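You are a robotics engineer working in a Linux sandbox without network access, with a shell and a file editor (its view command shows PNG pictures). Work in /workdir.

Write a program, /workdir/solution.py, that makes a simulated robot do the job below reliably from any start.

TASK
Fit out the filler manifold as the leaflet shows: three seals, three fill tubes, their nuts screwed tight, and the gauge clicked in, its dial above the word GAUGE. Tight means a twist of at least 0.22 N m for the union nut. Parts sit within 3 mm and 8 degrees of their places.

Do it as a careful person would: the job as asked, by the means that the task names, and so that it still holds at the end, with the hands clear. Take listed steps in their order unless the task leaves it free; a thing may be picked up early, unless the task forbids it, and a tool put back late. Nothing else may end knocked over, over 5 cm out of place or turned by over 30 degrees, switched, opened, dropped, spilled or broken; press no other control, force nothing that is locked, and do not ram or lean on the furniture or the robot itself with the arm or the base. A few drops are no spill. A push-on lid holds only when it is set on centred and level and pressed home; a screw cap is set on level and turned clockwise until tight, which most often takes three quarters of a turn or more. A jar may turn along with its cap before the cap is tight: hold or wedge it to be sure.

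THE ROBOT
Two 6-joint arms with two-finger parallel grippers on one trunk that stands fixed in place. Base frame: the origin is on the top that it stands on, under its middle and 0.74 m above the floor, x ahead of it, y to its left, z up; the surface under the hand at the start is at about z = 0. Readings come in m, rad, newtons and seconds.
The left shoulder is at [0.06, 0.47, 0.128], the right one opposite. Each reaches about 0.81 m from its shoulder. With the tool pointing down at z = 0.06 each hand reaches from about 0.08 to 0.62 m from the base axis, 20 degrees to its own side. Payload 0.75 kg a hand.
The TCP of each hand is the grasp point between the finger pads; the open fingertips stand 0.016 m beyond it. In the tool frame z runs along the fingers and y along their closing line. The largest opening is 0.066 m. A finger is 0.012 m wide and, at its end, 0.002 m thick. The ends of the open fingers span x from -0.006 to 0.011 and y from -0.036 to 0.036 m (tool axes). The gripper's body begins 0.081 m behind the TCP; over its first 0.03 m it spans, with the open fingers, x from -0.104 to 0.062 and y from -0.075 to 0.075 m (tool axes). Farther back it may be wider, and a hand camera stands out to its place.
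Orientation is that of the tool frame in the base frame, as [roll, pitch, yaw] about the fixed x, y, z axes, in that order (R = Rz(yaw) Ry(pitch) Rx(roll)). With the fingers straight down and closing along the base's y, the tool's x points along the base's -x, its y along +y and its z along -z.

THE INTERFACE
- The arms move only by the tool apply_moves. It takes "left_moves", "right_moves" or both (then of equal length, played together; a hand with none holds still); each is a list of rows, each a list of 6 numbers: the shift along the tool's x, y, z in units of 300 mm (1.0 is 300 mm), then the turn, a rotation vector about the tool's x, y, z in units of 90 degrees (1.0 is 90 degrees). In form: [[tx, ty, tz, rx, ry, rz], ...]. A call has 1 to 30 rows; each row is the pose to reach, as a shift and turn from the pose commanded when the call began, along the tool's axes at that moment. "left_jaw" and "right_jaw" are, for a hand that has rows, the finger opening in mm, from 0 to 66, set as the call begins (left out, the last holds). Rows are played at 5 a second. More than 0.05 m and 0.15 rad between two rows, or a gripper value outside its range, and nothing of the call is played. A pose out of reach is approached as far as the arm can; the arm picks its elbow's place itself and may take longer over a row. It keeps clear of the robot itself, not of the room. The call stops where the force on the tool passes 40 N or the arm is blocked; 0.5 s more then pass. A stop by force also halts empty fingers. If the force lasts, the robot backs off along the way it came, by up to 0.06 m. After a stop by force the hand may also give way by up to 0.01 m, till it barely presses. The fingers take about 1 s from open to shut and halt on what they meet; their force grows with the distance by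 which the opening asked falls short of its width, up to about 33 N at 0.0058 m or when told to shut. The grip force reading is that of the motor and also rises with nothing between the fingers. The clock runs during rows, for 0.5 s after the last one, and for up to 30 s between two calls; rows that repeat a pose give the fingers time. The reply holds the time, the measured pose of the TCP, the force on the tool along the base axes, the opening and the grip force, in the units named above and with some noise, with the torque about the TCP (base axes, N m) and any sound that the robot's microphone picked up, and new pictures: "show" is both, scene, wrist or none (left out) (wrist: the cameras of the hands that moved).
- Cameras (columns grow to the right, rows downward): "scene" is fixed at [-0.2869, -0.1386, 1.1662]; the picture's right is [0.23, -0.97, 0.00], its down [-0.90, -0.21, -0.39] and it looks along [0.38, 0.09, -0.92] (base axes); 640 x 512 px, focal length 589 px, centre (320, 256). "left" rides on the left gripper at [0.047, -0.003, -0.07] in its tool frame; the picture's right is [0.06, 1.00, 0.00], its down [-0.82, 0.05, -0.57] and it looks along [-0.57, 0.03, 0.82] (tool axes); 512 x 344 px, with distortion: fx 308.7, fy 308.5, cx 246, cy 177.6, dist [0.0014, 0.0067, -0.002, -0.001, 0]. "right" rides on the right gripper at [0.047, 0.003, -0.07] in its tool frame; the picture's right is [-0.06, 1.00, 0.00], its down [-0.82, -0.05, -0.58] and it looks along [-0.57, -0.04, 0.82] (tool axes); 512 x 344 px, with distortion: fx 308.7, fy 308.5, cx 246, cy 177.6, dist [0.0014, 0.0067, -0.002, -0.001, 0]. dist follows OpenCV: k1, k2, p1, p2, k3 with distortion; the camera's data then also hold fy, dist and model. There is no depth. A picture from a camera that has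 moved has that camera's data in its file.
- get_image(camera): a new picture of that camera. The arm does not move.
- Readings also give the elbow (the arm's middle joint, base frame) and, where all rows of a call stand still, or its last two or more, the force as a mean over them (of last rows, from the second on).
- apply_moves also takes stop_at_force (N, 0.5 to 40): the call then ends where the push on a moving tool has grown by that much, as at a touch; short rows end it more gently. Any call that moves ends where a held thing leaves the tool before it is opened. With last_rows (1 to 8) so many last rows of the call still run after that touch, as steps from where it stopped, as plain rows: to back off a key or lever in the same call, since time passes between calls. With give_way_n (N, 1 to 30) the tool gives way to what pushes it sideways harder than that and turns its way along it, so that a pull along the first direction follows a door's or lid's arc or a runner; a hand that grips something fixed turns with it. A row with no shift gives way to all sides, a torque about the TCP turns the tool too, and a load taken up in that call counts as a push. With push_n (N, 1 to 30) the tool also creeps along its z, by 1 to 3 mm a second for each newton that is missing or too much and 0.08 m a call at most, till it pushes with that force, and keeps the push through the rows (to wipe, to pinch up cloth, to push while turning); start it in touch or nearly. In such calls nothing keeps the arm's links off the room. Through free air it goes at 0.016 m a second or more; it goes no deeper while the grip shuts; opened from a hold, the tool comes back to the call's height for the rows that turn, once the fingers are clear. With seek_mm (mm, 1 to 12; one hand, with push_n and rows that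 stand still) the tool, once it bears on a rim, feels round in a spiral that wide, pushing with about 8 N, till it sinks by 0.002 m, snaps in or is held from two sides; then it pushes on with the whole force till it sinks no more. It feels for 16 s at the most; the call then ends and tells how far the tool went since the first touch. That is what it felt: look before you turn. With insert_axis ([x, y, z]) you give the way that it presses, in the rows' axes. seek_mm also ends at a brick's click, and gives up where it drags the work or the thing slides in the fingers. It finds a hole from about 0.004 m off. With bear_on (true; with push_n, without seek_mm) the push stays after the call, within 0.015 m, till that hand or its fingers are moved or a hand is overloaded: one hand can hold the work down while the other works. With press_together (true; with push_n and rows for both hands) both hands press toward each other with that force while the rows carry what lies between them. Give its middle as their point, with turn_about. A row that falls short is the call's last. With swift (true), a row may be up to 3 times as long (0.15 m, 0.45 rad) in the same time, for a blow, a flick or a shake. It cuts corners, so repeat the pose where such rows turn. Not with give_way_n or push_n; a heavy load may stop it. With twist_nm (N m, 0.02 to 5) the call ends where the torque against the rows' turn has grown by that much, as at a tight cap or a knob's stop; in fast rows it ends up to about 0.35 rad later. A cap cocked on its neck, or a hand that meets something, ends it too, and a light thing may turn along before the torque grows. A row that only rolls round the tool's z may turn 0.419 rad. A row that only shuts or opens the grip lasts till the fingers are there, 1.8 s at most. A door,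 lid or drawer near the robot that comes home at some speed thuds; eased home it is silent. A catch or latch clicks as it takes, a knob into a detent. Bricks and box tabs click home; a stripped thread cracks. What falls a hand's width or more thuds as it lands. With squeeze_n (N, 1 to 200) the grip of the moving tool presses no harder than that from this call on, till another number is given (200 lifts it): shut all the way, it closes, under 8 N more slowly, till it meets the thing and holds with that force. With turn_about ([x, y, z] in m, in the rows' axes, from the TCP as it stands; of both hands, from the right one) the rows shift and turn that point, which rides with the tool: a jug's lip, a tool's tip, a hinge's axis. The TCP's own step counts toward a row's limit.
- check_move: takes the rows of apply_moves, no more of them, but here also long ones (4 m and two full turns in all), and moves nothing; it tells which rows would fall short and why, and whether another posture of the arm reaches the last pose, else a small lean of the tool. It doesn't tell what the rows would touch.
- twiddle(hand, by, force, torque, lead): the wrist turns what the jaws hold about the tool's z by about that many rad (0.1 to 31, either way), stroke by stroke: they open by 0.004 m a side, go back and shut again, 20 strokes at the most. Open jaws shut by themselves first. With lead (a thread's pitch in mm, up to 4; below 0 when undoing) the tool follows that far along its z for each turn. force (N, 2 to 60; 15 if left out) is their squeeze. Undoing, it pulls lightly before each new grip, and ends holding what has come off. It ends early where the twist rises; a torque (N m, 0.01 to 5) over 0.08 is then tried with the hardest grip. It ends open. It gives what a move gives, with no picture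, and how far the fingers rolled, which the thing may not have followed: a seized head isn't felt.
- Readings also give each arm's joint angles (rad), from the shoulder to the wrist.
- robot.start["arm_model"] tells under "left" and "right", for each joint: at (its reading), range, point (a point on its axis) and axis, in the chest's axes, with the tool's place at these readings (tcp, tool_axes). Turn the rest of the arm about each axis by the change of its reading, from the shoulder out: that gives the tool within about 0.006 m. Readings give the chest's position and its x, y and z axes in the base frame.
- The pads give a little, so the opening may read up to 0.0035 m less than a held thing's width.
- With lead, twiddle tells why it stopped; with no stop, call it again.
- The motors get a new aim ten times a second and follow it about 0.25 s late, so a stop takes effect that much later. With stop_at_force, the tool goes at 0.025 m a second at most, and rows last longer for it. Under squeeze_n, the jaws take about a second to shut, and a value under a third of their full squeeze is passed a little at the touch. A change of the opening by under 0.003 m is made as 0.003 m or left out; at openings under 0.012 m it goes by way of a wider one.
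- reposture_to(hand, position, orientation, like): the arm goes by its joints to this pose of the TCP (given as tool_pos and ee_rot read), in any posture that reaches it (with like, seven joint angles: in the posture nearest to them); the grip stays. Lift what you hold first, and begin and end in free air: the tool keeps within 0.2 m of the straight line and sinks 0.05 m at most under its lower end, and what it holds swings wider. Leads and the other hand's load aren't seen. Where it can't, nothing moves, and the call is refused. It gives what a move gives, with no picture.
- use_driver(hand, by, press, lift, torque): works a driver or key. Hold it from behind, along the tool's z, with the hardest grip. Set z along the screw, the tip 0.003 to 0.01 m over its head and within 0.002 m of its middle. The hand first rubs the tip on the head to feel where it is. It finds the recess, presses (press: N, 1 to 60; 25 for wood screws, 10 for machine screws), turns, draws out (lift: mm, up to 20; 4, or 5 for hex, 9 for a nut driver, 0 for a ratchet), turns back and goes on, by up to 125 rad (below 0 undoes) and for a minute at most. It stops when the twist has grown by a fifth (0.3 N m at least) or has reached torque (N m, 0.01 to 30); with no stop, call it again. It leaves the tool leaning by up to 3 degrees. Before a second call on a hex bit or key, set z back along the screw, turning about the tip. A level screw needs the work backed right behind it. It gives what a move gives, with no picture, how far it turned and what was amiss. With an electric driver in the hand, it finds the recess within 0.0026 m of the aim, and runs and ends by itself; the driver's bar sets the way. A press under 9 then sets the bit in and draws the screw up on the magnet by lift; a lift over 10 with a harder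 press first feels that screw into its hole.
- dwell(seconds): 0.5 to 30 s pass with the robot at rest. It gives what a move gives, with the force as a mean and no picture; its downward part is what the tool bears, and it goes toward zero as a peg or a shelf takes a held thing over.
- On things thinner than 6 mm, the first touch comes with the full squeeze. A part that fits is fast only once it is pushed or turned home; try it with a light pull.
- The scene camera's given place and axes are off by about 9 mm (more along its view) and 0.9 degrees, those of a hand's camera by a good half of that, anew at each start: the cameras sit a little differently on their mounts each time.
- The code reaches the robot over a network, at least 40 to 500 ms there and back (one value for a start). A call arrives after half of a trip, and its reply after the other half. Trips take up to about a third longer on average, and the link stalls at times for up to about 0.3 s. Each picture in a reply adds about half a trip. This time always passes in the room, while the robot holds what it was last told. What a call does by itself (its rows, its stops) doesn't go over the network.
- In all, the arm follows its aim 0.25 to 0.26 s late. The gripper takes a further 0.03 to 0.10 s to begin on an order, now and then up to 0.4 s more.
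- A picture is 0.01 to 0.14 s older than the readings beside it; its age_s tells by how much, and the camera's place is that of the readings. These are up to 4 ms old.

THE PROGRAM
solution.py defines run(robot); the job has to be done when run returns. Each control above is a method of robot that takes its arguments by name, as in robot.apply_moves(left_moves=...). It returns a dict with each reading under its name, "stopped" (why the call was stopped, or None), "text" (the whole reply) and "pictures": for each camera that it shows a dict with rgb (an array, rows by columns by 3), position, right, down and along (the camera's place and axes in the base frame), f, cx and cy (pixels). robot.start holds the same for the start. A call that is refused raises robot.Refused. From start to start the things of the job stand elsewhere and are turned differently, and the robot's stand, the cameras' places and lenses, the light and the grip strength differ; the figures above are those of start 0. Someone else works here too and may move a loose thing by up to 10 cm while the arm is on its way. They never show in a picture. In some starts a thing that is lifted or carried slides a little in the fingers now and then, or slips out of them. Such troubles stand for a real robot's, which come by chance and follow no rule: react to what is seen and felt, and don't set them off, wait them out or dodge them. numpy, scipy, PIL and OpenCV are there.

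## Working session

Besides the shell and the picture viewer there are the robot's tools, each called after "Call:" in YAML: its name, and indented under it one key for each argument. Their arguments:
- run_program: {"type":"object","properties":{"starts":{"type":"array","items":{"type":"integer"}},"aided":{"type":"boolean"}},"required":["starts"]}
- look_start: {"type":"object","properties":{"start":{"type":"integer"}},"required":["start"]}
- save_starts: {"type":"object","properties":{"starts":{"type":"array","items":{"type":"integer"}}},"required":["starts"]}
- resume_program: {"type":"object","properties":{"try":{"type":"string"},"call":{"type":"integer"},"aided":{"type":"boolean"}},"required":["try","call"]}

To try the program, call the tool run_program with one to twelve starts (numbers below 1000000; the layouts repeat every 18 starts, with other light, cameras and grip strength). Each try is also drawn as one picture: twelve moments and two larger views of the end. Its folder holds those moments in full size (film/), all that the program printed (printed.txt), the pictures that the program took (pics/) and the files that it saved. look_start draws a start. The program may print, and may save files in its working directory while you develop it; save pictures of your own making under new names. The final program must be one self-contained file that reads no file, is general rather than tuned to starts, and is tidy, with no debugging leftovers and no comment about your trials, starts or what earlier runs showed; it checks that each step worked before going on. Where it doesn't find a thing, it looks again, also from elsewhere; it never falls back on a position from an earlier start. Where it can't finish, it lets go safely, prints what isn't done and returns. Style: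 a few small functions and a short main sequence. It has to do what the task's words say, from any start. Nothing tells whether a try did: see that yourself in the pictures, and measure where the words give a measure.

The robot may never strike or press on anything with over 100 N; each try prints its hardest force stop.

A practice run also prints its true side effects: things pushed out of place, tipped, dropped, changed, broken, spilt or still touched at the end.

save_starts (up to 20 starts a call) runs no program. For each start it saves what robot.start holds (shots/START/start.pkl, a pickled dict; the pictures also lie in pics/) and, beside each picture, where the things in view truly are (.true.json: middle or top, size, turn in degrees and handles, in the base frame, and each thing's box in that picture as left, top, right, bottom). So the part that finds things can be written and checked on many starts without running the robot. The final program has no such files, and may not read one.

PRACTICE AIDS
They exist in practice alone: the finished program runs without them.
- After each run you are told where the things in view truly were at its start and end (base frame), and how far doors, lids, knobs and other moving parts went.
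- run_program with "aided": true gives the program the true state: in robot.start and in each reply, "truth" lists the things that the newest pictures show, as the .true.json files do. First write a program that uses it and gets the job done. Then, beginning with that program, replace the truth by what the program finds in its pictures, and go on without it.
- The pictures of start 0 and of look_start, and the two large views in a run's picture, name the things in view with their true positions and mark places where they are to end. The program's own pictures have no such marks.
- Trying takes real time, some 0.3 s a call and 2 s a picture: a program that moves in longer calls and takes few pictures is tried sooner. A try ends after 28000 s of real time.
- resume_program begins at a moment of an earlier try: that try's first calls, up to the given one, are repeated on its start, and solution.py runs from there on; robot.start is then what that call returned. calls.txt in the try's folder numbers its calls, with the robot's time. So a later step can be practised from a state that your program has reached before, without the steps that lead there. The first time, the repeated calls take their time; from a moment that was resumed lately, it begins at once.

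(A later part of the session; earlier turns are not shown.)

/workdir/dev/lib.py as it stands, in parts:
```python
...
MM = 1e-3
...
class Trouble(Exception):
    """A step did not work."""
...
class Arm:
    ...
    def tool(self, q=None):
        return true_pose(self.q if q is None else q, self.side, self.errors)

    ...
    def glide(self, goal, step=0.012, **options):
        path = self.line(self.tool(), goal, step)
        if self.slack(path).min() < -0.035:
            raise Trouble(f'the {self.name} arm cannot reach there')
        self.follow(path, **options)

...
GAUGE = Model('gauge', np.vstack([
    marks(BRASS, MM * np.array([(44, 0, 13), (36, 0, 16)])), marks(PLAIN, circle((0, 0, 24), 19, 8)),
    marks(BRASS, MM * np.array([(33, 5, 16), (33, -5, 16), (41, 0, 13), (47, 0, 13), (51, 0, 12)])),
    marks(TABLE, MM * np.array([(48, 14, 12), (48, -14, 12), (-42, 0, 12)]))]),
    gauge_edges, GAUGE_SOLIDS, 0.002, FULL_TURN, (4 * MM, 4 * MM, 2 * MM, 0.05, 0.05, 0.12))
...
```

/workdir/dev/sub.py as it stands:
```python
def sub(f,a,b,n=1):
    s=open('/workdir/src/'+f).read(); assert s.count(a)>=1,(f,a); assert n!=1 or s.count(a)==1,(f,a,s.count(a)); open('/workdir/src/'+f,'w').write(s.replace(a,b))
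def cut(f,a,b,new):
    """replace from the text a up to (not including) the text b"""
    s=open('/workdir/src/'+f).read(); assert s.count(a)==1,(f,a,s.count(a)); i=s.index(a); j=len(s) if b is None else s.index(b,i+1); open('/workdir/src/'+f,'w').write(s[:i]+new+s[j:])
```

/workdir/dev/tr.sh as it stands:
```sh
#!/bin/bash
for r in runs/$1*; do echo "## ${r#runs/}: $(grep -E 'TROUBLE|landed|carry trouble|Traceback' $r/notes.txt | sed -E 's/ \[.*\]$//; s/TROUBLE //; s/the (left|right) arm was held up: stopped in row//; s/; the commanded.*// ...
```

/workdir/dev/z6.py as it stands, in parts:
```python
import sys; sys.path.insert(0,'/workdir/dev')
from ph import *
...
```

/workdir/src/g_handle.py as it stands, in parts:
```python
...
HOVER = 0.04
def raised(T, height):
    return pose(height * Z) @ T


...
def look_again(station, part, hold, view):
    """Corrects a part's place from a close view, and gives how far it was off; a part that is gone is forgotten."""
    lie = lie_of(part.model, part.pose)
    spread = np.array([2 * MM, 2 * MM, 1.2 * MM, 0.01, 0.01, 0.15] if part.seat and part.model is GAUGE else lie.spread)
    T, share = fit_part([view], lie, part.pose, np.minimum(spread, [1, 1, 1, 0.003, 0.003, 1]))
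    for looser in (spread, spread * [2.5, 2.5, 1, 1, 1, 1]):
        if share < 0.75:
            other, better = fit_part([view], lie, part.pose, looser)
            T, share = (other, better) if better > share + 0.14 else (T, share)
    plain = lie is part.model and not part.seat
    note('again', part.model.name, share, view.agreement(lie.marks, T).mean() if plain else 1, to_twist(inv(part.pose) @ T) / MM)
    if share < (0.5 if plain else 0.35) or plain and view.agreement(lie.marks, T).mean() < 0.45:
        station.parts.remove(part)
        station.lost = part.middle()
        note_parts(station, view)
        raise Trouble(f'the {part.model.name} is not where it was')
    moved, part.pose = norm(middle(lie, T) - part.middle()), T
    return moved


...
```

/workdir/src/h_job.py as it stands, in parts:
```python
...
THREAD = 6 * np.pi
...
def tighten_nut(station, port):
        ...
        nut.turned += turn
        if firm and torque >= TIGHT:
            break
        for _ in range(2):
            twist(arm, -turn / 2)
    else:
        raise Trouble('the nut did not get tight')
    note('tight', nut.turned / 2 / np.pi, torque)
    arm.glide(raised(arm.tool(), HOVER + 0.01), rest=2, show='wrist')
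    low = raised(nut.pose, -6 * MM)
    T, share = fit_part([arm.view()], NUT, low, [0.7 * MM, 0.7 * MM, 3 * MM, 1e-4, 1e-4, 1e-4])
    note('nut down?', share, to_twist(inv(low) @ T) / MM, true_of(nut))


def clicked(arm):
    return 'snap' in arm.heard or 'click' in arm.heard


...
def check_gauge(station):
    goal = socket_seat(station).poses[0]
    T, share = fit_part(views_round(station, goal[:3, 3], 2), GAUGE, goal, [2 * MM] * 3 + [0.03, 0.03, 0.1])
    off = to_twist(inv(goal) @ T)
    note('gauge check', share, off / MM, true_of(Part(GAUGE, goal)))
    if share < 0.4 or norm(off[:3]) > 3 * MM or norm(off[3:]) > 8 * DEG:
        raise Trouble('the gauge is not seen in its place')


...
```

View /workdir/runs/036_start63/film.png

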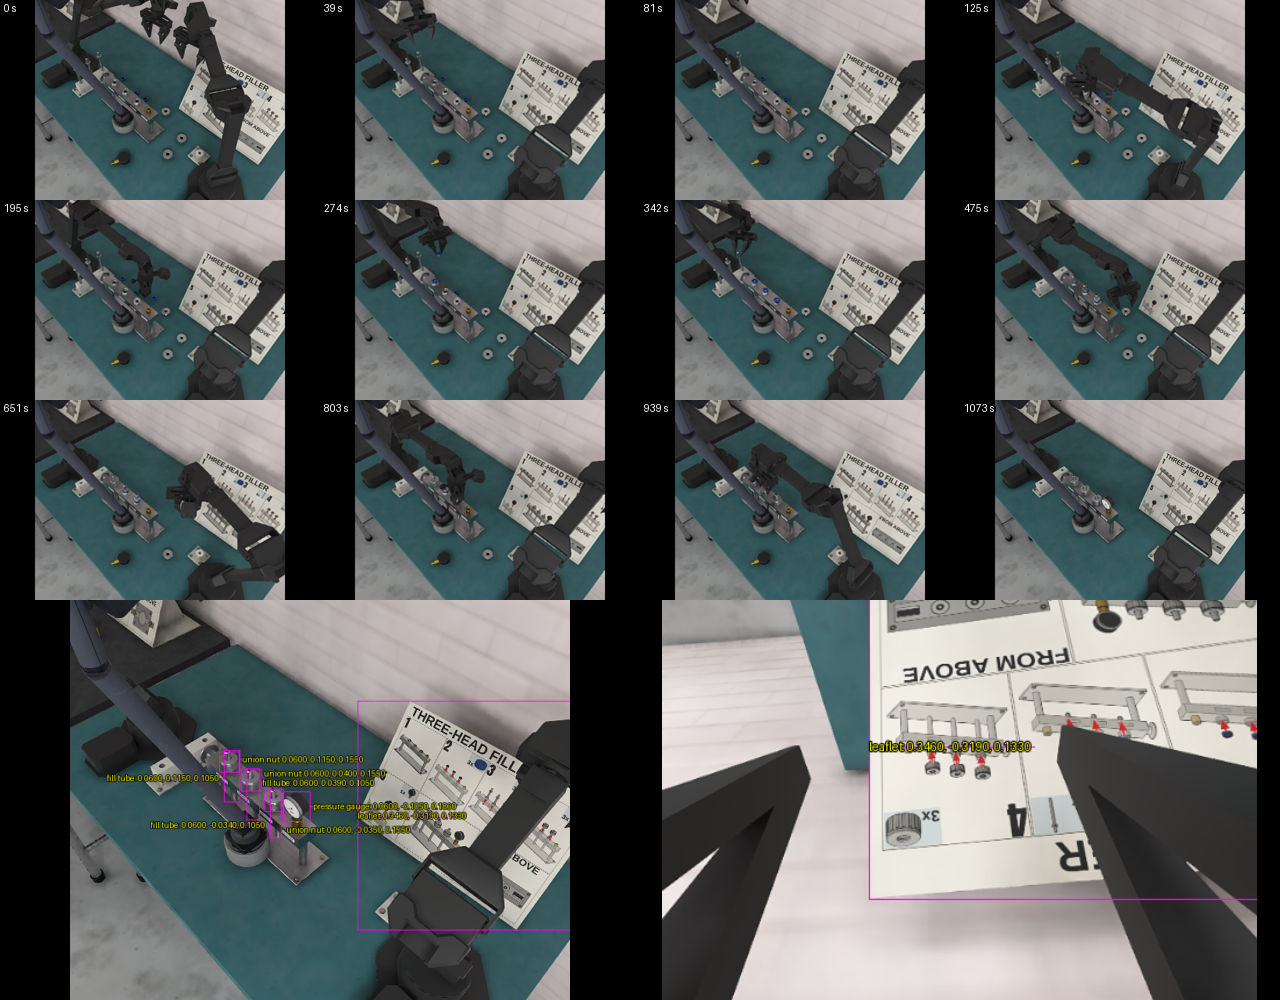

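```bash
cd /workdir && rng(){ awk -F'[][]' -v a=$2 -v b=$3 '$2>=a && $2<=b' runs/036_start$1/notes.txt | grep -v "CHECK\|settle" | cut -c1-${4:-175}; }; echo 77; rng 77 72 112; echo 82; rng 82 52 130
```

```text
77
[72] again seal 1.0 1.0 [-0.149  0.119  0.444 -0.     0.     0.   ]
[75] shut 0.023 [-0.022 -0.125 -0.997]
[77] in hand [0.97] [-0.229  0.013 -0.244  0.496  5.006 -0.007] w 0.023 TRUE (array([-1.7, -4. , -1.1]), 0) 
[77] drift 0.8846 [ 0.918 -0.385  0.054] [0.06  0.244 0.145]
[87] drift 0.6463 [ 0.286 -0.019 -0.067] [0.067 0.14  0.121]
[87] drift 0.5972 [0.1   0.116 0.055] [0.086 0.2   0.143]
[87] seated? 1.0 [ 0.025  0.581  3.102 43.846 27.972  0.   ] ([0.16, -0.136, 0.155], 8, -105.0)
[87] TROUBLE fit_seal the seal did not sit in its recess
[89] plan seal -1.1191 right pitch 0.0 [ 1.274 -0.023  1.792  0.031  1.348  1.608] [ 1.276 -0.021  1.8    0.031  1.337  1.621]
[89] plan seal -1.1191 right pitch 0.0 [ 1.274 -0.023  1.792  0.031  1.348  1.608] [ 1.276 -0.021  1.8    0.031  1.337  1.621]
[92] again seal 0.7551 1 [-0.159  0.068 -0.047  0.     0.001  0.   ]
[93] again seal 0.6122 1 [ 2.466  0.069  2.462  0.    -0.     0.   ]
[97] shut 0.0002 [0.522 1.303 2.889]
[98] TROUBLE fit_seal the fingers missed the seal
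[100] plan seal -1.0072 right pitch 0.0 [ 1.29  -0.027  1.788  0.039  1.351 -1.693] [ 1.286 -0.023  1.803  0.039  1.333 -1.687]
[100] plan seal -1.0072 right pitch 0.0 [ 1.29  -0.027  1.788  0.039  1.351 -1.693] [ 1.286 -0.023  1.803  0.039  1.333 -1.687]
[102] again seal 0.8571 1 [ 2.301  0.156 -2.564 -0.    -0.001 -0.   ]
[103] again seal 0.8163 1 [ 0.263 -0.094 -0.534  0.    -0.001 -0.   ]
[110] shut 0.0237 [-0.142 -0.743  1.506]
[112] in hand [1.0] [ -0.21   -0.024  -0.007   9.101 -20.91   -0.562] w 0.0237 TRUE (array([ 0.7, -0.5, -0.3]), 2) 
[112] drift 0.8438 [-0.015 -0.128  0.3  ] [0.045 0.095 0.076]
82
[52] again seal 0.96 1.0 [ 1.318 -0.705  1.601 -0.     0.001  0.   ]
[53] again seal 0.9 1.0 [ 0.312  0.002  0.421  0.     0.002 -0.   ]
[58] shut 0.0235 [-0.666 -0.507 -2.054]
[60] in hand [1.0] [ -0.175   0.018   0.862  -2.136 -42.061   0.503] w 0.0235 TRUE (array([-0.9, -0.7, -0.7]), 0) 
[60] drift 0.7826 [-0.118 -0.359  0.026] [0.074 0.139 0.142]
[67] drift 0.8929 [ 0.227 -0.076  0.02 ] [0.076 0.295 0.146]
[67] drift 0.7708 [0.293 0.024 0.001] [0.077 0.17  0.147]
[67] seated? 0.9254 [ -1.388   0.388   3.02    8.391 166.006   0.   ] ([0.211, 0.066, 0.155], 10, 91.0)
[67] TROUBLE fit_seal the seal did not sit in its recess
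[68] plan seal -1.1211 left pitch 0.0 [ 1.214  0.249  1.438 -0.002  1.454  2.211] [ 1.218  0.255  1.439 -0.002  1.447  2.221]
[68] plan seal -1.1211 left pitch 0.0 [ 1.214  0.249  1.438 -0.002  1.454  2.211] [ 1.218  0.255  1.439 -0.002  1.447  2.221]
[71] again seal 0.6939 1 [ 0.042 -0.051 -0.968  0.     0.    -0.   ]
[72] again seal 0.6735 1 [-0.868 -0.004 -1.065  0.    -0.     0.   ]
[75] shut 0.0299 [ 0.367  0.731 -1.431]
[76] TROUBLE fit_seal the fingers missed the seal
[78] plan seal -1.2046 left pitch 0.0 [ 1.221  0.254  1.436  0.001  1.442 -0.923] [ 1.227  0.261  1.429  0.001  1.442 -0.912]
[78] plan seal -1.2046 left pitch 0.0 [ 1.221  0.254  1.436  0.001  1.442 -0.923] [ 1.227  0.261  1.429  0.001  1.442 -0.912]
[80] again seal 0.76 1 [-1.07  -0.102  0.802 -0.    -0.     0.   ]
[81] again seal 0.7755 1 [ 0.768 -0.029  0.89  -0.001 -0.     0.   ]
[88] shut 0.0235 [-0.835 -1.084  0.246]
[90] in hand [0.97] [-1.332 -0.001  0.609 -7.958 99.304  0.605] w 0.0235 TRUE (array([ 1.3, -0. , -0.7]), 10) 
[91] in hand [1.0] [ 0.183  0.007 -0.512 -1.609 23.763  0.472] w 0.0235 TRUE (array([ 0.4,  0.3, -0.8]), 4) 
[91] drift 0.9302 [-0.192  0.139 -0.054] [0.059 0.155 0.143]
[98] drift 1.0 [-0.217 -0.002 -0.021] [0.067 0.8   0.147]
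[98] drift 0.8675 [-0.23   0.084  0.03 ] [0.051 0.171 0.137]
[98] seated? 0.9324 [-1.107  0.034 -0.347 -6.171 55.311 -0.   ] ([0.209, 0.064, 0.153], 0, 90.0)
[98] ===== the seal of head 3
[98] plan seal -0.6428 right pitch 0.0 [ 0.843  0.501  1.569 -0.015  1.077  0.438] [ 1.195  0.201  1.511 -0.013  1.432  0.433]
[98] plan seal -0.6428 right pitch 0.0 [ 0.843  0.501  1.569 -0.015  1.077  0.438] [ 1.195  0.201  1.511 -0.013  1.432  0.433]
[101] again seal 1.0 1.0 [ 1.266 -0.378  1.282  0.     0.    -0.   ]
[102] again seal 0.96 1.0 [0.395 0.098 0.636 0.    0.001 0.   ]
[106] shut 0.0235 [-1.112  0.195  0.261]
[108] in hand [0.97] [ -0.037  -0.027   0.342   2.88  -25.535   0.289] w 0.0235 TRUE (array([-0.6, -0.2, -1.1]), 1) 
[108] drift 0.9333 [ 0.175 -0.041  0.008] [0.069 0.203 0.146]
[115] drift 0.8776 [ 0.128 -0.102 -0.007] [0.069 0.393 0.147]
[115] drift 0.6296 [ 0.168  0.162 -0.002] [0.097 0.548 0.148]
[115] seated? 0.6567 [ -0.409   0.375   2.663  16.216 141.884   0.   ] ([0.211, -0.085, 0.155], 8, 46.0)
[115] TROUBLE fit_seal the seal did not sit in its recess
[117] plan seal -1.134 right pitch 0.0 [ 1.191  0.202  1.501 -0.014  1.444  0.785] [ 1.193  0.201  1.512 -0.014  1.435  0.781]
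[117] plan seal -1.134 right pitch 0.0 [ 1.191  0.202  1.501 -0.014  1.444  0.785] [ 1.193  0.201  1.512 -0.014  1.435  0.781]
[118] again seal 0.6939 1 [ 0.888 -0.089  0.075 -0.     0.001  0.   ]
[119] again seal 0.4286 1 [ 1.784  0.012  2.187 -0.001  0.    -0.   ]
[122] shut 0.0235 [-0.885 -0.509 -0.966]
[124] in hand [0.92] [  -0.28     0.049    0.964   -0.792 -100.017   -1.346] w 0.0235 TRUE (array([ 1.7,  0.6, -1.3]), 8) 
[125] in hand [1.0] [ -0.163  -0.042   0.592  -0.896 -43.124  -0.52 ] w 0.0235 TRUE (array([ 2.4, -0.1, -0.6]), 2) 
[125] drift 0.8814 [-0.032  0.286  0.052] [0.056 0.131 0.142]
```

```bash
cd /workdir && rng(){ awk -F'[][]' -v a=$2 -v b=$3 '$2>=a && $2<=b' runs/036_start$1/notes.txt | grep -v "CHECK\|settle\|  lie\|  sink" | uniq | cut -c1-${4:-165}; }; echo 69; rng 69 528 566; echo 82; rng 82 565 600; echo 68; rng 68 535 560
```

```text
69
[528] nut down? 0.6585 [-0.203  0.58   1.18   0.    -0.    -0.   ] ([0.21, -0.01, 0.155], 0, 161.0)
[528] ===== the gauge
[531] stand 0.925 [ 0.14   1.576 -0.651  0.311 -0.04  -1.272]
[531] plan gauge -0.749 right pitch 10.9703 [-2.542  0.158  2.127  0.342  0.855  1.566] [-0.347  0.45   2.184  0.845  1.776 -2.775]
[534] again gauge 0.0 0.5778 [ 0.  0. -0.  0.  0. -0.]
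[534] TROUBLE fit_gauge the gauge is not where it was
[539] stand 0.9487 [ 0.287  0.019 -0.537  0.256 -0.116  0.51 ]
[539] plan gauge -1.0888 right pitch 23.9026 [ 0.09  -0.058  2.496  0.038  1.127 -0.094] [0.539 0.067 2.326 0.514 1.042 0.739]
[540] again gauge 0.0263 0.1667 [ -0.004   0.775   0.492  -0.028  -0.041 -18.626]
[540] TROUBLE fit_gauge the gauge is not where it was
[548] examined gauge 0.7794 (array([ 211.548, -538.652,   13.364]), array([-0.006,  0.   ,  1.   ])) ([0.218, -0.525, 0.012], 90, -37.0)
[550] stand 0.95 [-0.275  0.116  0.039  0.283 -0.052 -2.31 ]
[550] plan gauge -1.2444 right pitch 23.6718 [-0.231 -0.062  2.492 -0.107  1.1   -0.327] [1.428 0.184 2.142 0.124 1.232 0.048]
[551] again gauge 0.8684 1.0 [ 0.64   0.06   0.641 -0.026  0.801 -4.752]
[552] again gauge 0.8933 1.0 [-0.068  0.076 -0.088 -0.178  0.206 -1.375]
[555] shut 0.0481 [ 0.316  0.249 -0.563]
[558] in hand [0.89] [ -0.157  -0.045   0.481   6.158   7.767 -10.819] w 0.0481 TRUE (array([ 0.1, -1.4, -1.3]), 90) 
[563] plan gauge -0.2631 right pitch 17.0 [ 1.263 -0.212  2.608  0.511  0.571  2.083] [-0.416  0.333  2.297  0.907  1.644 -2.738]
[565] again gauge 0.9545 0.7659 [ 1.066 -1.578  2.374 -0.356 -0.684  0.488]
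[566] again gauge 0.8871 0.7258 [-0.416  0.514 -0.745 -0.457 -0.512 -0.921]
82
[568] stroke 1.8758 [(0.04, 0.2), (0.05, 0.1), (0.06, 0.1), (0.07, 0.1), (0.06, 0.1), (0.06, 0.2), (0.07, 0.2), (0.03, 0.3), (0.08, 0.3), (0.06, 0.4), (0.07, 0.4), (
[568] tight 3.0882 0.51
[569] nut down? 0.575 [-0.262 -0.658  2.15  -0.     0.    -0.   ] ([0.21, -0.01, 0.155], 0, 126.0)
[569] ===== the gauge
[569] plan gauge -1.2844 right pitch -46.0499 [ 0.873  0.072  2.578 -2.22   0.435  2.537] [0.816 0.279 1.469 0.548 1.931 0.8  ]
[570] stand 0.975 [ 0.568 -0.707 -2.005  0.343 -0.103  1.261]
[570] plan gauge -0.2551 right pitch 17.0499 [ 0.74   0.089  2.256 -0.191  0.538 -2.717] [-0.361  0.326  2.305  0.797  1.636 -2.82 ]
[572] again gauge 0.8169 0.9 [  0.592  -6.54    1.509   0.607  -0.385 165.935]
[573] again gauge 0.7273 0.8333 [-0.246 -0.225  0.204  0.038 -0.375  1.44 ]
[573] TROUBLE fit_gauge something is in the way of the gauge
[574] plan gauge -2.1903 right pitch -46.1068 [ 0.36   0.11   2.508  1.706  0.587 -2.455] [0.659 0.119 1.791 0.848 1.662 0.212]
[576] stand 1.0 [ 0.003  0.393 -0.858  0.256 -0.075 -1.396]
[576] plan gauge -1.2103 right pitch 17.0798 [ 0.745  0.088  2.249 -0.259  0.568 -2.514] [-0.243  0.411  2.155  0.674  1.75  -2.504]
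[578] again gauge 0.8451 0.9333 [-0.112  0.258 -0.021 -0.109 -0.223  0.186]
[579] again gauge 0.8387 0.8333 [-0.025 -0.192 -0.338  0.297  0.097  0.4  ]
[586] shut 0.0479 [2.329 0.268 1.391]
[589] in hand [0.82, 0.78, 0.8] [  0.031   0.12    0.559 -13.598  15.327  -4.48 ] w 0.0479 TRUE (array([-1.5,  1.1,  1.5]), 0) 
[589] drift 0.0 [0. 0. 0.] [0.8  0.8  0.15]
[599] down [ 0.058 -0.053  1.07 ]
68
[537] down [-0.178  0.41   0.916]
[539] plan gauge -0.3356 right pitch -38.0117 [ 0.167  0.145  2.088  0.221  1.555 -2.849] [ 0.888 -0.361  2.154  0.548  0.882 -0.907]
[542] again gauge 0.7568 1 [ -0.969  -4.452  -1.268 -12.153   0.83   -0.06 ]
[543] again gauge 0.6863 1 [-0.178  1.605 -0.082  0.763  0.088  0.063]
[546] shut 0.0234 [0.01  0.107 0.059]
[548] in hand [0.5, 0.49, 0.51] [-2.129  0.384  1.651 27.937 -1.652 -3.883] w 0.0231 TRUE (array([ 0.6, -4.4, -1. ]), 1) 
[549] in hand [0.62, 0.61, 0.67] [ 0.289 -0.438 -1.644  6.505 23.419 10.689] w 0.0231 TRUE (array([ 0. , -4. ,  0.6]), 0) 
[549] drift 0.0 [0. 0. 0.] [0.8  0.8  0.15]
[556] landed on the rim [0. 0. 0.]
[558] in hand [0.58, 0.59, 0.59] [ 0.124  0.033  0.316 -5.364  9.479  0.323] w 0.0231 TRUE (array([-0.1, -4. ,  0.4]), 1) 
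[558] drift 0.0 [0. 0. 0.] [0.8  0.8  0.15]
```

```bash
cd /workdir && python3 - <<'E'
import sys; sys.path.insert(0,'/workdir/dev')
from sub import *
sub('g_handle.py','''    spread = np.array([2 * MM, 2 * MM, 1.2 * MM, 0.01, 0.01, 0.15] if part.seat and part.model is GAUGE else lie.spread)
''','''    spread = np.minimum(lie.spread, [3 * MM, 3 * MM, (1.2 if part.model is GAUGE else 0.3) * MM, 0.01, 0.01, 1] if part.seat else 1)
''')
cut('h_job.py','''    arm.glide(raised(arm.tool(), HOVER + 0.01), rest=2, show='wrist')''','def clicked(','''    if nut.turned < 0.75 * THREAD:
        raise Trouble('the nut jammed before it was down')
    arm.glide(raised(arm.tool(), HOVER + 0.01))


''')
sub('h_job.py','[2 * MM] * 3 + [0.03, 0.03, 0.1])','[2 * MM] * 3 + [0.003, 0.003, 0.1])')
E
dev/build.sh full
```

```text
1879 solution.py
```

Call:
run_program:
  starts: [83,84,85,86,87,88,89,90,91,92,93,94]
  aided: true

```text
start 83: the program ran to its end; ended at 1037 s after 597 calls; force stops 0; side effects: none; picture: runs/037_start83/film.png
truly, at the start (base frame, m): tube seal middle [0.347, 0.102, 0.005], turned -58.0 degrees; fill tube middle [0.135, 0.26, 0.089], turned -90.0 degrees; tube seal middle [0.038, -0.31, 0.005], turned 170.0 degrees; fill tube middle [0.2, 0.26, 0.089], turned -90.0 degrees; tube seal middle [0.095, -0.17, 0.005], turned -84.0 degrees; fill tube middle [0.265, 0.26, 0.089], turned -90.0 degrees; union nut middle [0.344, -0.059, 0.012], turned 91.0 degrees; union nut middle [0.102, 0.018, 0.012], turned 67.0 degrees; union nut middle [0.249, -0.272, 0.012], turned -7.0 degrees; pressure gauge middle [0.403, -0.074, 0.012], turned 96.0 degrees; leaflet middle [0.513, -0.373, 0.133], turned -91.0 degrees
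truly, at the end (base frame, m): fill tube middle [0.21, -0.085, 0.105], turned -122.0 degrees; fill tube middle [0.21, 0.065, 0.105], turned -115.0 degrees; fill tube middle [0.21, -0.01, 0.105], turned -92.0 degrees; union nut middle [0.21, -0.085, 0.155], turned 89.0 degrees; union nut middle [0.21, 0.065, 0.155], turned 63.0 degrees; union nut middle [0.21, -0.01, 0.155], turned 13.0 degrees; pressure gauge middle [0.21, -0.155, 0.186], turned -89.0 degrees; leaflet middle [0.513, -0.373, 0.133], turned -91.0 degrees

start 84: the program ran to its end; ended at 1725 s after 821 calls; force stops 0; side effects: none; picture: runs/037_start84/film.png
truly, at the start (base frame, m): tube seal middle [0.378, -0.026, 0.005], turned 30.0 degrees; fill tube middle [0.135, 0.26, 0.089], turned -90.0 degrees; tube seal middle [0.313, -0.094, 0.005], turned -101.0 degrees; fill tube middle [0.2, 0.26, 0.089], turned -90.0 degrees; tube seal middle [0.393, -0.124, 0.005], turned -141.0 degrees; fill tube middle [0.265, 0.26, 0.089], turned -90.0 degrees; union nut middle [0.268, 0.174, 0.012], turned 148.0 degrees; union nut middle [0.188, -0.299, 0.012], turned 11.0 degrees; union nut middle [0.108, -0.039, 0.012], turned -173.0 degrees; pressure gauge middle [0.299, -0.156, 0.012], turned 79.0 degrees; leaflet middle [0.464, -0.424, 0.133], turned -90.0 degrees
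truly, at the end (base frame, m): fill tube middle [0.21, 0.064, 0.105], turned -103.0 degrees; fill tube middle [0.21, -0.01, 0.105], turned -71.0 degrees; fill tube middle [0.21, -0.085, 0.105], turned -82.0 degrees; union nut middle [0.21, 0.065, 0.155], turned 108.0 degrees; union nut middle [0.21, -0.085, 0.155], turned 18.0 degrees; union nut middle [0.21, -0.01, 0.155], turned 170.0 degrees; pressure gauge middle [0.21, -0.155, 0.186], turned -89.0 degrees; leaflet middle [0.464, -0.424, 0.133], turned -90.0 degrees
Not done: the gauge no gauge was found

start 85: the program ran to its end; ended at 1072 s after 585 calls; force stops 0; side effects: none; picture: runs/037_start85/film.png
truly, at the start (base frame, m): tube seal middle [0.285, 0.394, 0.005], turned 172.0 degrees; fill tube middle [0.135, 0.31, 0.089], turned -90.0 degrees; tube seal middle [0.348, 0.197, 0.005], turned 156.0 degrees; fill tube middle [0.2, 0.31, 0.089], turned -90.0 degrees; tube seal middle [0.109, -0.006, 0.005], turned -16.0 degrees; fill tube middle [0.265, 0.31, 0.089], turned -90.0 degrees; union nut middle [0.342, -0.155, 0.012], turned -68.0 degrees; union nut middle [0.202, -0.429, 0.012], turned -103.0 degrees; union nut middle [0.361, -0.01, 0.012], turned -89.0 degrees; pressure gauge middle [0.309, -0.068, 0.012], turned 65.0 degrees; leaflet middle [0.511, -0.327, 0.133], turned -91.0 degrees
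truly, at the end (base frame, m): fill tube middle [0.21, 0.115, 0.105], turned -64.0 degrees; fill tube middle [0.21, 0.04, 0.105], turned -93.0 degrees; fill tube middle [0.21, -0.035, 0.105], turned -113.0 degrees; union nut middle [0.21, -0.035, 0.155], turned -63.0 degrees; union nut middle [0.21, 0.04, 0.155], turned 148.0 degrees; union nut middle [0.21, 0.115, 0.155], turned -114.0 degrees; pressure gauge middle [0.21, -0.105, 0.186], turned -90.0 degrees; leaflet middle [0.511, -0.327, 0.133], turned -91.0 degrees

start 86: the program ran to its end; ended at 1269 s after 675 calls; force stops 0; side effects: none; picture: runs/037_start86/film.png
truly, at the start (base frame, m): tube seal middle [0.012, -0.175, 0.005], turned 16.0 degrees; fill tube middle [0.135, 0.26, 0.089], turned -90.0 degrees; tube seal middle [0.275, 0.176, 0.005], turned -74.0 degrees; fill tube middle [0.2, 0.26, 0.089], turned -90.0 degrees; tube seal middle [0.129, -0.349, 0.005], turned 120.0 degrees; fill tube middle [0.265, 0.26, 0.089], turned -90.0 degrees; union nut middle [0.201, -0.301, 0.012], turned -86.0 degrees; union nut middle [0.13, -0.211, 0.012], turned -7.0 degrees; union nut middle [0.106, -0.1, 0.012], turned -145.0 degrees; pressure gauge middle [0.287, -0.219, 0.012], turned -2.0 degrees; leaflet middle [0.457, -0.382, 0.133], turned -86.0 degrees
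truly, at the end (base frame, m): fill tube middle [0.21, -0.086, 0.105], turned -122.0 degrees; fill tube middle [0.21, -0.01, 0.105], turned -136.0 degrees; fill tube middle [0.21, 0.064, 0.105], turned -123.0 degrees; union nut middle [0.21, -0.01, 0.155], turned -80.0 degrees; union nut middle [0.21, -0.085, 0.155], turned -30.0 degrees; union nut middle [0.21, 0.065, 0.155], turned -139.0 degrees; pressure gauge middle [0.21, -0.155, 0.186], turned -89.0 degrees; leaflet middle [0.457, -0.382, 0.133], turned -86.0 degrees

start 87: the program ran to its end; ended at 1131 s after 586 calls; force stops 0; side effects: none; picture: runs/037_start87/film.png
truly, at the start (base frame, m): tube seal middle [0.042, -0.153, 0.005], turned 31.0 degrees; fill tube middle [0.135, 0.26, 0.089], turned -90.0 degrees; tube seal middle [0.128, -0.091, 0.005], turned 67.0 degrees; fill tube middle [0.2, 0.26, 0.089], turned -90.0 degrees; tube seal middle [0.065, -0.297, 0.005], turned -118.0 degrees; fill tube middle [0.265, 0.26, 0.089], turned -90.0 degrees; union nut middle [0.204, -0.315, 0.012], turned -164.0 degrees; union nut middle [0.187, -0.248, 0.012], turned 168.0 degrees; union nut middle [0.422, -0.01, 0.012], turned -64.0 degrees; pressure gauge middle [0.219, -0.449, 0.012], turned -37.0 degrees; leaflet middle [0.481, -0.416, 0.133], turned -83.0 degrees
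truly, at the end (base frame, m): fill tube middle [0.21, -0.085, 0.105], turned -132.0 degrees; fill tube middle [0.21, 0.065, 0.105], turned -122.0 degrees; fill tube middle [0.21, -0.01, 0.105], turned -91.0 degrees; union nut middle [0.21, -0.085, 0.155], turned -157.0 degrees; union nut middle [0.21, -0.01, 0.155], turned 163.0 degrees; union nut middle [0.21, 0.065, 0.155], turned -87.0 degrees; pressure gauge middle [0.21, -0.155, 0.186], turned -89.0 degrees; leaflet middle [0.481, -0.416, 0.133], turned -83.0 degrees

start 88: the program ran to its end; ended at 1076 s after 652 calls; force stops 0; side effects: none; picture: runs/037_start88/film.png
truly, at the start (base frame, m): tube seal middle [0.404, 0.215, 0.005], turned -71.0 degrees; fill tube middle [0.135, 0.31, 0.089], turned -90.0 degrees; tube seal middle [0.117, 0.185, 0.005], turned 85.0 degrees; fill tube middle [0.2, 0.31, 0.089], turned -90.0 degrees; tube seal middle [0.325, 0.079, 0.005], turned -1.0 degrees; fill tube middle [0.265, 0.31, 0.089], turned -90.0 degrees; union nut middle [0.094, 0.028, 0.012], turned 108.0 degrees; union nut middle [0.365, -0.083, 0.012], turned 41.0 degrees; union nut middle [0.242, -0.219, 0.012], turned 38.0 degrees; pressure gauge middle [0.348, -0.217, 0.012], turned 8.0 degrees; leaflet middle [0.511, -0.357, 0.133], turned -90.0 degrees
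truly, at the end (base frame, m): fill tube middle [0.21, 0.115, 0.105], turned -82.0 degrees; fill tube middle [0.21, 0.04, 0.105], turned -121.0 degrees; fill tube middle [0.21, -0.035, 0.105], turned -111.0 degrees; union nut middle [0.21, 0.04, 0.155], turned 116.0 degrees; union nut middle [0.21, 0.115, 0.155], turned 22.0 degrees; union nut middle [0.21, -0.035, 0.155], turned 42.0 degrees; pressure gauge middle [0.21, -0.105, 0.186], turned -89.0 degrees; leaflet middle [0.511, -0.357, 0.133], turned -90.0 degrees

start 89: the program ran to its end; ended at 1135 s after 562 calls; force stops 0; side effects: none; picture: runs/037_start89/film.png
truly, at the start (base frame, m): tube seal middle [0.063, 0.111, 0.005], turned 160.0 degrees; fill tube middle [0.135, 0.26, 0.089], turned -90.0 degrees; tube seal middle [0.37, -0.003, 0.005], turned -80.0 degrees; fill tube middle [0.2, 0.26, 0.089], turned -90.0 degrees; tube seal middle [0.351, 0.042, 0.005], turned -3.0 degrees; fill tube middle [0.265, 0.26, 0.089], turned -90.0 degrees; union nut middle [0.093, -0.123, 0.012], turned 1.0 degrees; union nut middle [0.313, -0.097, 0.012], turned 0.0 degrees; pressure gauge middle [0.307, -0.325, 0.012], turned 57.0 degrees; leaflet middle [0.5, -0.35, 0.133], turned -92.0 degrees
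truly, at the end (base frame, m): fill tube middle [0.21, -0.085, 0.105], turned -132.0 degrees; fill tube middle [0.21, -0.01, 0.105], turned -134.0 degrees; fill tube middle [0.21, 0.064, 0.105], turned -109.0 degrees; union nut middle [0.21, -0.01, 0.155], turned -7.0 degrees; union nut middle [0.21, 0.065, 0.155], turned 8.0 degrees; union nut middle [0.21, -0.085, 0.155], turned -5.0 degrees; pressure gauge middle [0.21, -0.155, 0.186], turned -91.0 degrees; leaflet middle [0.5, -0.35, 0.133], turned -92.0 degrees

start 90: the program ran to its end; ended at 1267 s after 639 calls; force stops 0; side effects: none; picture: runs/037_start90/film.png
truly, at the start (base frame, m): tube seal middle [0.374, -0.033, 0.005], turned 160.0 degrees; fill tube middle [0.135, 0.26, 0.089], turned -90.0 degrees; tube seal middle [0.085, -0.097, 0.005], turned 148.0 degrees; fill tube middle [0.2, 0.26, 0.089], turned -90.0 degrees; tube seal middle [0.102, -0.197, 0.005], turned 59.0 degrees; fill tube middle [0.265, 0.26, 0.089], turned -90.0 degrees; union nut middle [0.091, -0.31, 0.012], turned -39.0 degrees; union nut middle [0.201, -0.285, 0.012], turned -139.0 degrees; union nut middle [0.015, -0.246, 0.012], turned 47.0 degrees; pressure gauge middle [0.275, -0.48, 0.012], turned 135.0 degrees; leaflet middle [0.462, -0.394, 0.133], turned -89.0 degrees
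truly, at the end (base frame, m): fill tube middle [0.21, -0.085, 0.105], turned -133.0 degrees; fill tube middle [0.21, -0.011, 0.105], turned -132.0 degrees; fill tube middle [0.21, 0.065, 0.105], turned -126.0 degrees; union nut middle [0.21, -0.01, 0.155], turned 166.0 degrees; union nut middle [0.21, 0.065, 0.155], turned -152.0 degrees; union nut middle [0.21, -0.085, 0.155], turned -15.0 degrees; pressure gauge middle [0.21, -0.155, 0.186], turned -89.0 degrees; leaflet middle [0.462, -0.394, 0.133], turned -89.0 degrees

start 91: the program ran to its end; ended at 1079 s after 587 calls; force stops 0; side effects: none; picture: runs/037_start91/film.png
truly, at the start (base frame, m): tube seal middle [0.011, 0.093, 0.005], turned -125.0 degrees; fill tube middle [0.135, 0.26, 0.089], turned -90.0 degrees; tube seal middle [0.059, 0.063, 0.005], turned 86.0 degrees; fill tube middle [0.2, 0.26, 0.089], turned -90.0 degrees; tube seal middle [0.296, 0.189, 0.005], turned -47.0 degrees; fill tube middle [0.265, 0.26, 0.089], turned -90.0 degrees; union nut middle [0.246, -0.269, 0.012], turned -145.0 degrees; union nut middle [0.139, -0.018, 0.012], turned -118.0 degrees; union nut middle [0.037, -0.169, 0.012], turned 139.0 degrees; pressure gauge middle [0.323, -0.131, 0.012], turned -63.0 degrees; leaflet middle [0.514, -0.374, 0.133], turned -89.0 degrees
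truly, at the end (base frame, m): fill tube middle [0.21, -0.085, 0.105], turned -132.0 degrees; fill tube middle [0.21, -0.01, 0.105], turned -132.0 degrees; fill tube middle [0.21, 0.065, 0.105], turned -113.0 degrees; union nut middle [0.21, -0.085, 0.155], turned -139.0 degrees; union nut middle [0.21, -0.01, 0.155], turned -151.0 degrees; union nut middle [0.21, 0.065, 0.155], turned 84.0 degrees; pressure gauge middle [0.21, -0.155, 0.186], turned -88.0 degrees; leaflet middle [0.514, -0.374, 0.133], turned -89.0 degrees

start 92: the program ran to its end; ended at 1223 s after 602 calls; force stops 0; side effects: none; picture: runs/037_start92/film.png
truly, at the start (base frame, m): tube seal middle [0.081, 0.121, 0.005], turned -116.0 degrees; fill tube middle [0.135, 0.26, 0.089], turned -90.0 degrees; tube seal middle [0.38, 0.16, 0.005], turned -41.0 degrees; fill tube middle [0.2, 0.26, 0.089], turned -90.0 degrees; tube seal middle [0.012, 0.136, 0.005], turned -128.0 degrees; fill tube middle [0.265, 0.26, 0.089], turned -90.0 degrees; union nut middle [0.335, -0.156, 0.012], turned 70.0 degrees; union nut middle [0.36, 0.032, 0.012], turned -130.0 degrees; union nut middle [-0.001, -0.309, 0.012], turned -171.0 degrees; pressure gauge middle [0.111, -0.147, 0.012], turned -55.0 degrees; leaflet middle [0.489, -0.379, 0.133], turned -87.0 degrees
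truly, at the end (base frame, m): fill tube middle [0.21, -0.085, 0.105], turned -134.0 degrees; fill tube middle [0.21, 0.065, 0.105], turned -102.0 degrees; fill tube middle [0.21, -0.01, 0.105], turned -92.0 degrees; union nut middle [0.21, -0.085, 0.155], turned 77.0 degrees; union nut middle [0.21, 0.065, 0.155], turned -172.0 degrees; union nut middle [0.21, -0.01, 0.155], turned -178.0 degrees; pressure gauge middle [0.21, -0.155, 0.186], turned -90.0 degrees; leaflet middle [0.489, -0.379, 0.133], turned -87.0 degrees

start 93: the program ran to its end; ended at 1206 s after 641 calls; force stops 0; side effects: none; picture: runs/037_start93/film.png
truly, at the start (base frame, m): tube seal middle [0.107, -0.157, 0.005], turned 21.0 degrees; fill tube middle [0.135, 0.21, 0.089], turned -90.0 degrees; tube seal middle [0.345, -0.229, 0.005], turned -107.0 degrees; fill tube middle [0.2, 0.21, 0.089], turned -90.0 degrees; tube seal middle [0.316, -0.184, 0.005], turned -174.0 degrees; fill tube middle [0.265, 0.21, 0.089], turned -90.0 degrees; union nut middle [0.097, -0.326, 0.012], turned 42.0 degrees; union nut middle [0.23, -0.323, 0.012], turned -173.0 degrees; union nut middle [0.024, -0.185, 0.012], turned -65.0 degrees; pressure gauge middle [0.307, -0.47, 0.018], turned 96.0 degrees; leaflet middle [0.499, -0.355, 0.133], turned -88.0 degrees
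truly, at the end (base frame, m): fill tube middle [0.21, -0.135, 0.105], turned -144.0 degrees; fill tube middle [0.21, -0.06, 0.105], turned -132.0 degrees; fill tube middle [0.21, 0.015, 0.105], turned -127.0 degrees; union nut middle [0.21, -0.06, 0.155], turned -112.0 degrees; union nut middle [0.21, -0.135, 0.155], turned -157.0 degrees; union nut middle [0.21, 0.015, 0.155], turned -124.0 degrees; pressure gauge middle [0.21, -0.205, 0.186], turned -90.0 degrees; leaflet middle [0.499, -0.355, 0.133], turned -88.0 degrees

start 94: the program ran to its end; ended at 1180 s after 621 calls; force stops 0; side effects: none; picture: runs/037_start94/film.png
truly, at the start (base frame, m): tube seal middle [0.363, 0.122, 0.005], turned -86.0 degrees; fill tube middle [0.135, 0.26, 0.089], turned -90.0 degrees; tube seal middle [0.361, 0.19, 0.005], turned -110.0 degrees; fill tube middle [0.2, 0.26, 0.089], turned -90.0 degrees; tube seal middle [0.275, 0.05, 0.005], turned 114.0 degrees; fill tube middle [0.265, 0.26, 0.089], turned -90.0 degrees; union nut middle [0.146, -0.319, 0.012], turned 142.0 degrees; union nut middle [0.111, -0.085, 0.012], turned 65.0 degrees; union nut middle [0.334, -0.109, 0.012], turned -98.0 degrees; pressure gauge middle [0.049, -0.264, 0.012], turned 169.0 degrees; leaflet middle [0.48, -0.407, 0.133], turned -92.0 degrees
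truly, at the end (base frame, m): fill tube middle [0.21, -0.01, 0.105], turned -132.0 degrees; fill tube middle [0.21, 0.064, 0.105], turned -93.0 degrees; fill tube middle [0.21, -0.085, 0.105], turned -92.0 degrees; union nut middle [0.21, -0.01, 0.155], turned -171.0 degrees; union nut middle [0.21, 0.065, 0.155], turned 71.0 degrees; union nut middle [0.21, -0.085, 0.155], turned -92.0 degrees; pressure gauge middle [0.21, -0.155, 0.186], turned -90.0 degrees; leaflet middle [0.48, -0.407, 0.133], turned -92.0 degrees
```

```bash
cd /workdir && dev/tr.sh 037 | cut -c1-330; rng(){ awk -F'[][]' -v a=$2 -v b=$3 '$2>=a && $2<=b' runs/037_start$1/notes.txt | grep -v "CHECK\|settle\|  lie\|\] parts" | uniq | cut -c1-${4:-165}; }; grep -n "===== the gauge" runs/037_start84/notes.txt; rng 84 540 680 | tail -60
```

```text
## 037_start83: [441] RIM;
## 037_start84: [449] RIM;[610] fit_gauge  7 (right hand): the arm was blocked;[642] fit_gauge no gauge was found;[672] fit_gauge no gauge was found;[697] fit_gauge no gauge was found;[723] fit_gauge no gauge was found;[755] fit_gauge no gauge was found;[788] fit_gauge no gauge was found;[817] fit_gauge no gauge was found;
## 037_start85: 
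## 037_start86: [95] fit_seal the seal did not sit in its recess;[114] fit_seal the seal did not sit in its recess;[122] fit_seal the fingers missed the seal;[148] fit_seal the seal did not sit in its recess;
## 037_start87: 
## 037_start88: [565] RIM;[574] RIM;[581] RIM;[594] RIM;[612] RIM;[625] RIM;
## 037_start89: 
## 037_start90: [56] fit_seal the fingers missed the seal;[220] fit_nut  6 (right hand): the held thing left the tool;[329] fit_nut the nut is not where it was;[577] fit_gauge  5 (right hand): the held thing left the tool;
## 037_start91: 
## 037_start92: 
## 037_start93: [61] fit_seal the seal did not sit in its recess;[96] fit_seal the seal did not sit in its recess;
## 037_start94: [194] RIM;[208] RIM;
352:[565] ===== the gauge
[564] stroke 1.8748 [(0.05, 0.1), (0.1, 0.1), (0.07, 0.1), (0.05, 0.2), (0.08, 0.2), (0.06, 0.3), (0.05, 0.3), (0.05, 0.4), (0.08, 0.4), (0.05, 0.4), (0.09, 0.6), (0
[564] tight 3.087 0.53
[565] ===== the gauge
[565] plan gauge -1.3093 right pitch 30.0668 [0.73  0.593 1.502 0.328 1.456 0.582] [ 0.702  0.302  1.598  0.857  1.922 -2.543]
[568] stand 1.0 [ 0.046 -0.105 -0.62  -0.14  -0.33  -1.981]
[568] plan gauge -0.427 right pitch -30.0673 [ 0.685  0.519  1.634  0.446  1.323 -2.364] [ 0.824  0.316  2.097 -0.459  1.647 -0.323]
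[570] again gauge 0.6809 0.7722 [ 1.542 -0.146  1.892  0.629 -0.036  4.501]
[571] again gauge 0.5849 0.5827 [ 1.104 -0.173 -0.101  0.108 -0.025  2.642]
[575] shut 0.048 [1.646 1.203 1.751]
[578] in hand [0.84, 0.84, 0.82] [ 1.838 -0.008 -1.504  0.773 -7.521 -0.54 ] w 0.048 TRUE (array([-0.2,  1.3,  0.1]), 0) 
[579] in hand [0.84, 0.84, 0.84] [ 0.008  0.    -0.018  0.981  0.628  0.713] w 0.048 TRUE (array([0.2, 1.3, 0.2]), 1) 
[579] drift 1.0 [-0.221 -0.149 -0.007] [0.206 0.216 0.146]
[583]   sink [ 0.161 -1.787 15.094] [-4.7, -2.2, 6.5]
[584]   sink [ 0.12  -0.697 12.013] [-2.3, -3.1, 3.0]
[585]   sink [0.166 0.031 8.979] [-2.5, -2.1, 2.4]
[586]   sink [-0.358 -0.147  5.701] [-2.5, -3.4, 2.5]
[587]   sink [0.271 0.73  2.512] [0.4, 0.2, 3.8]
[588]   sink [0.273 0.794 1.303] [1.2, 3.9, 11.5]
[589]   sink [ 0.155 -0.126  1.471] [6.5, 11.0, 13.5]
[590]   sink [ 0.129 -0.12   1.47 ] [1.2, 4.1, 16.4]
[590] down [ 0.129 -0.12   1.47 ]
[592] plan gauge -0.3385 right pitch -37.9799 [ 0.163  0.124  2.117  0.24   1.506 -2.826] [ 0.906 -0.381  2.171  0.549  0.831 -0.854]
[594] again gauge 0.6757 1 [ -1.401  -3.863  -0.302 -11.121   0.925   0.108]
[595] again gauge 0.8163 1 [-0.947  2.222  0.304 19.912 -0.445  0.039]
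[598] shut 0.0231 [ 0.677 -0.311 -0.297]
[600] in hand [0.13, 0.21, 0.4] [ 0. -0.  0.  0.  0. -0.] w 0.0233 TRUE (array([14.9, -2.8, 18.4]), 5) 
[600] drift 0.0 [0. 0. 0.] [0.8  0.8  0.15]
[606] apply_moves TEXT ['heard: snap'] None
[607] carry trouble the right arm fell short 0.0231
[610] apply_moves TEXT ['stopped in row 7 (right hand): the arm was blocked; the commanded pose is now the measured one'] stopped in row 7 (right hand): the arm was 
[610] TROUBLE fit_gauge the right arm was held up: stopped in row 7 (right hand): the arm was blocked; the commanded pose is now the measured one
[642] TROUBLE fit_gauge no gauge was found
[672] TROUBLE fit_gauge no gauge was found
```

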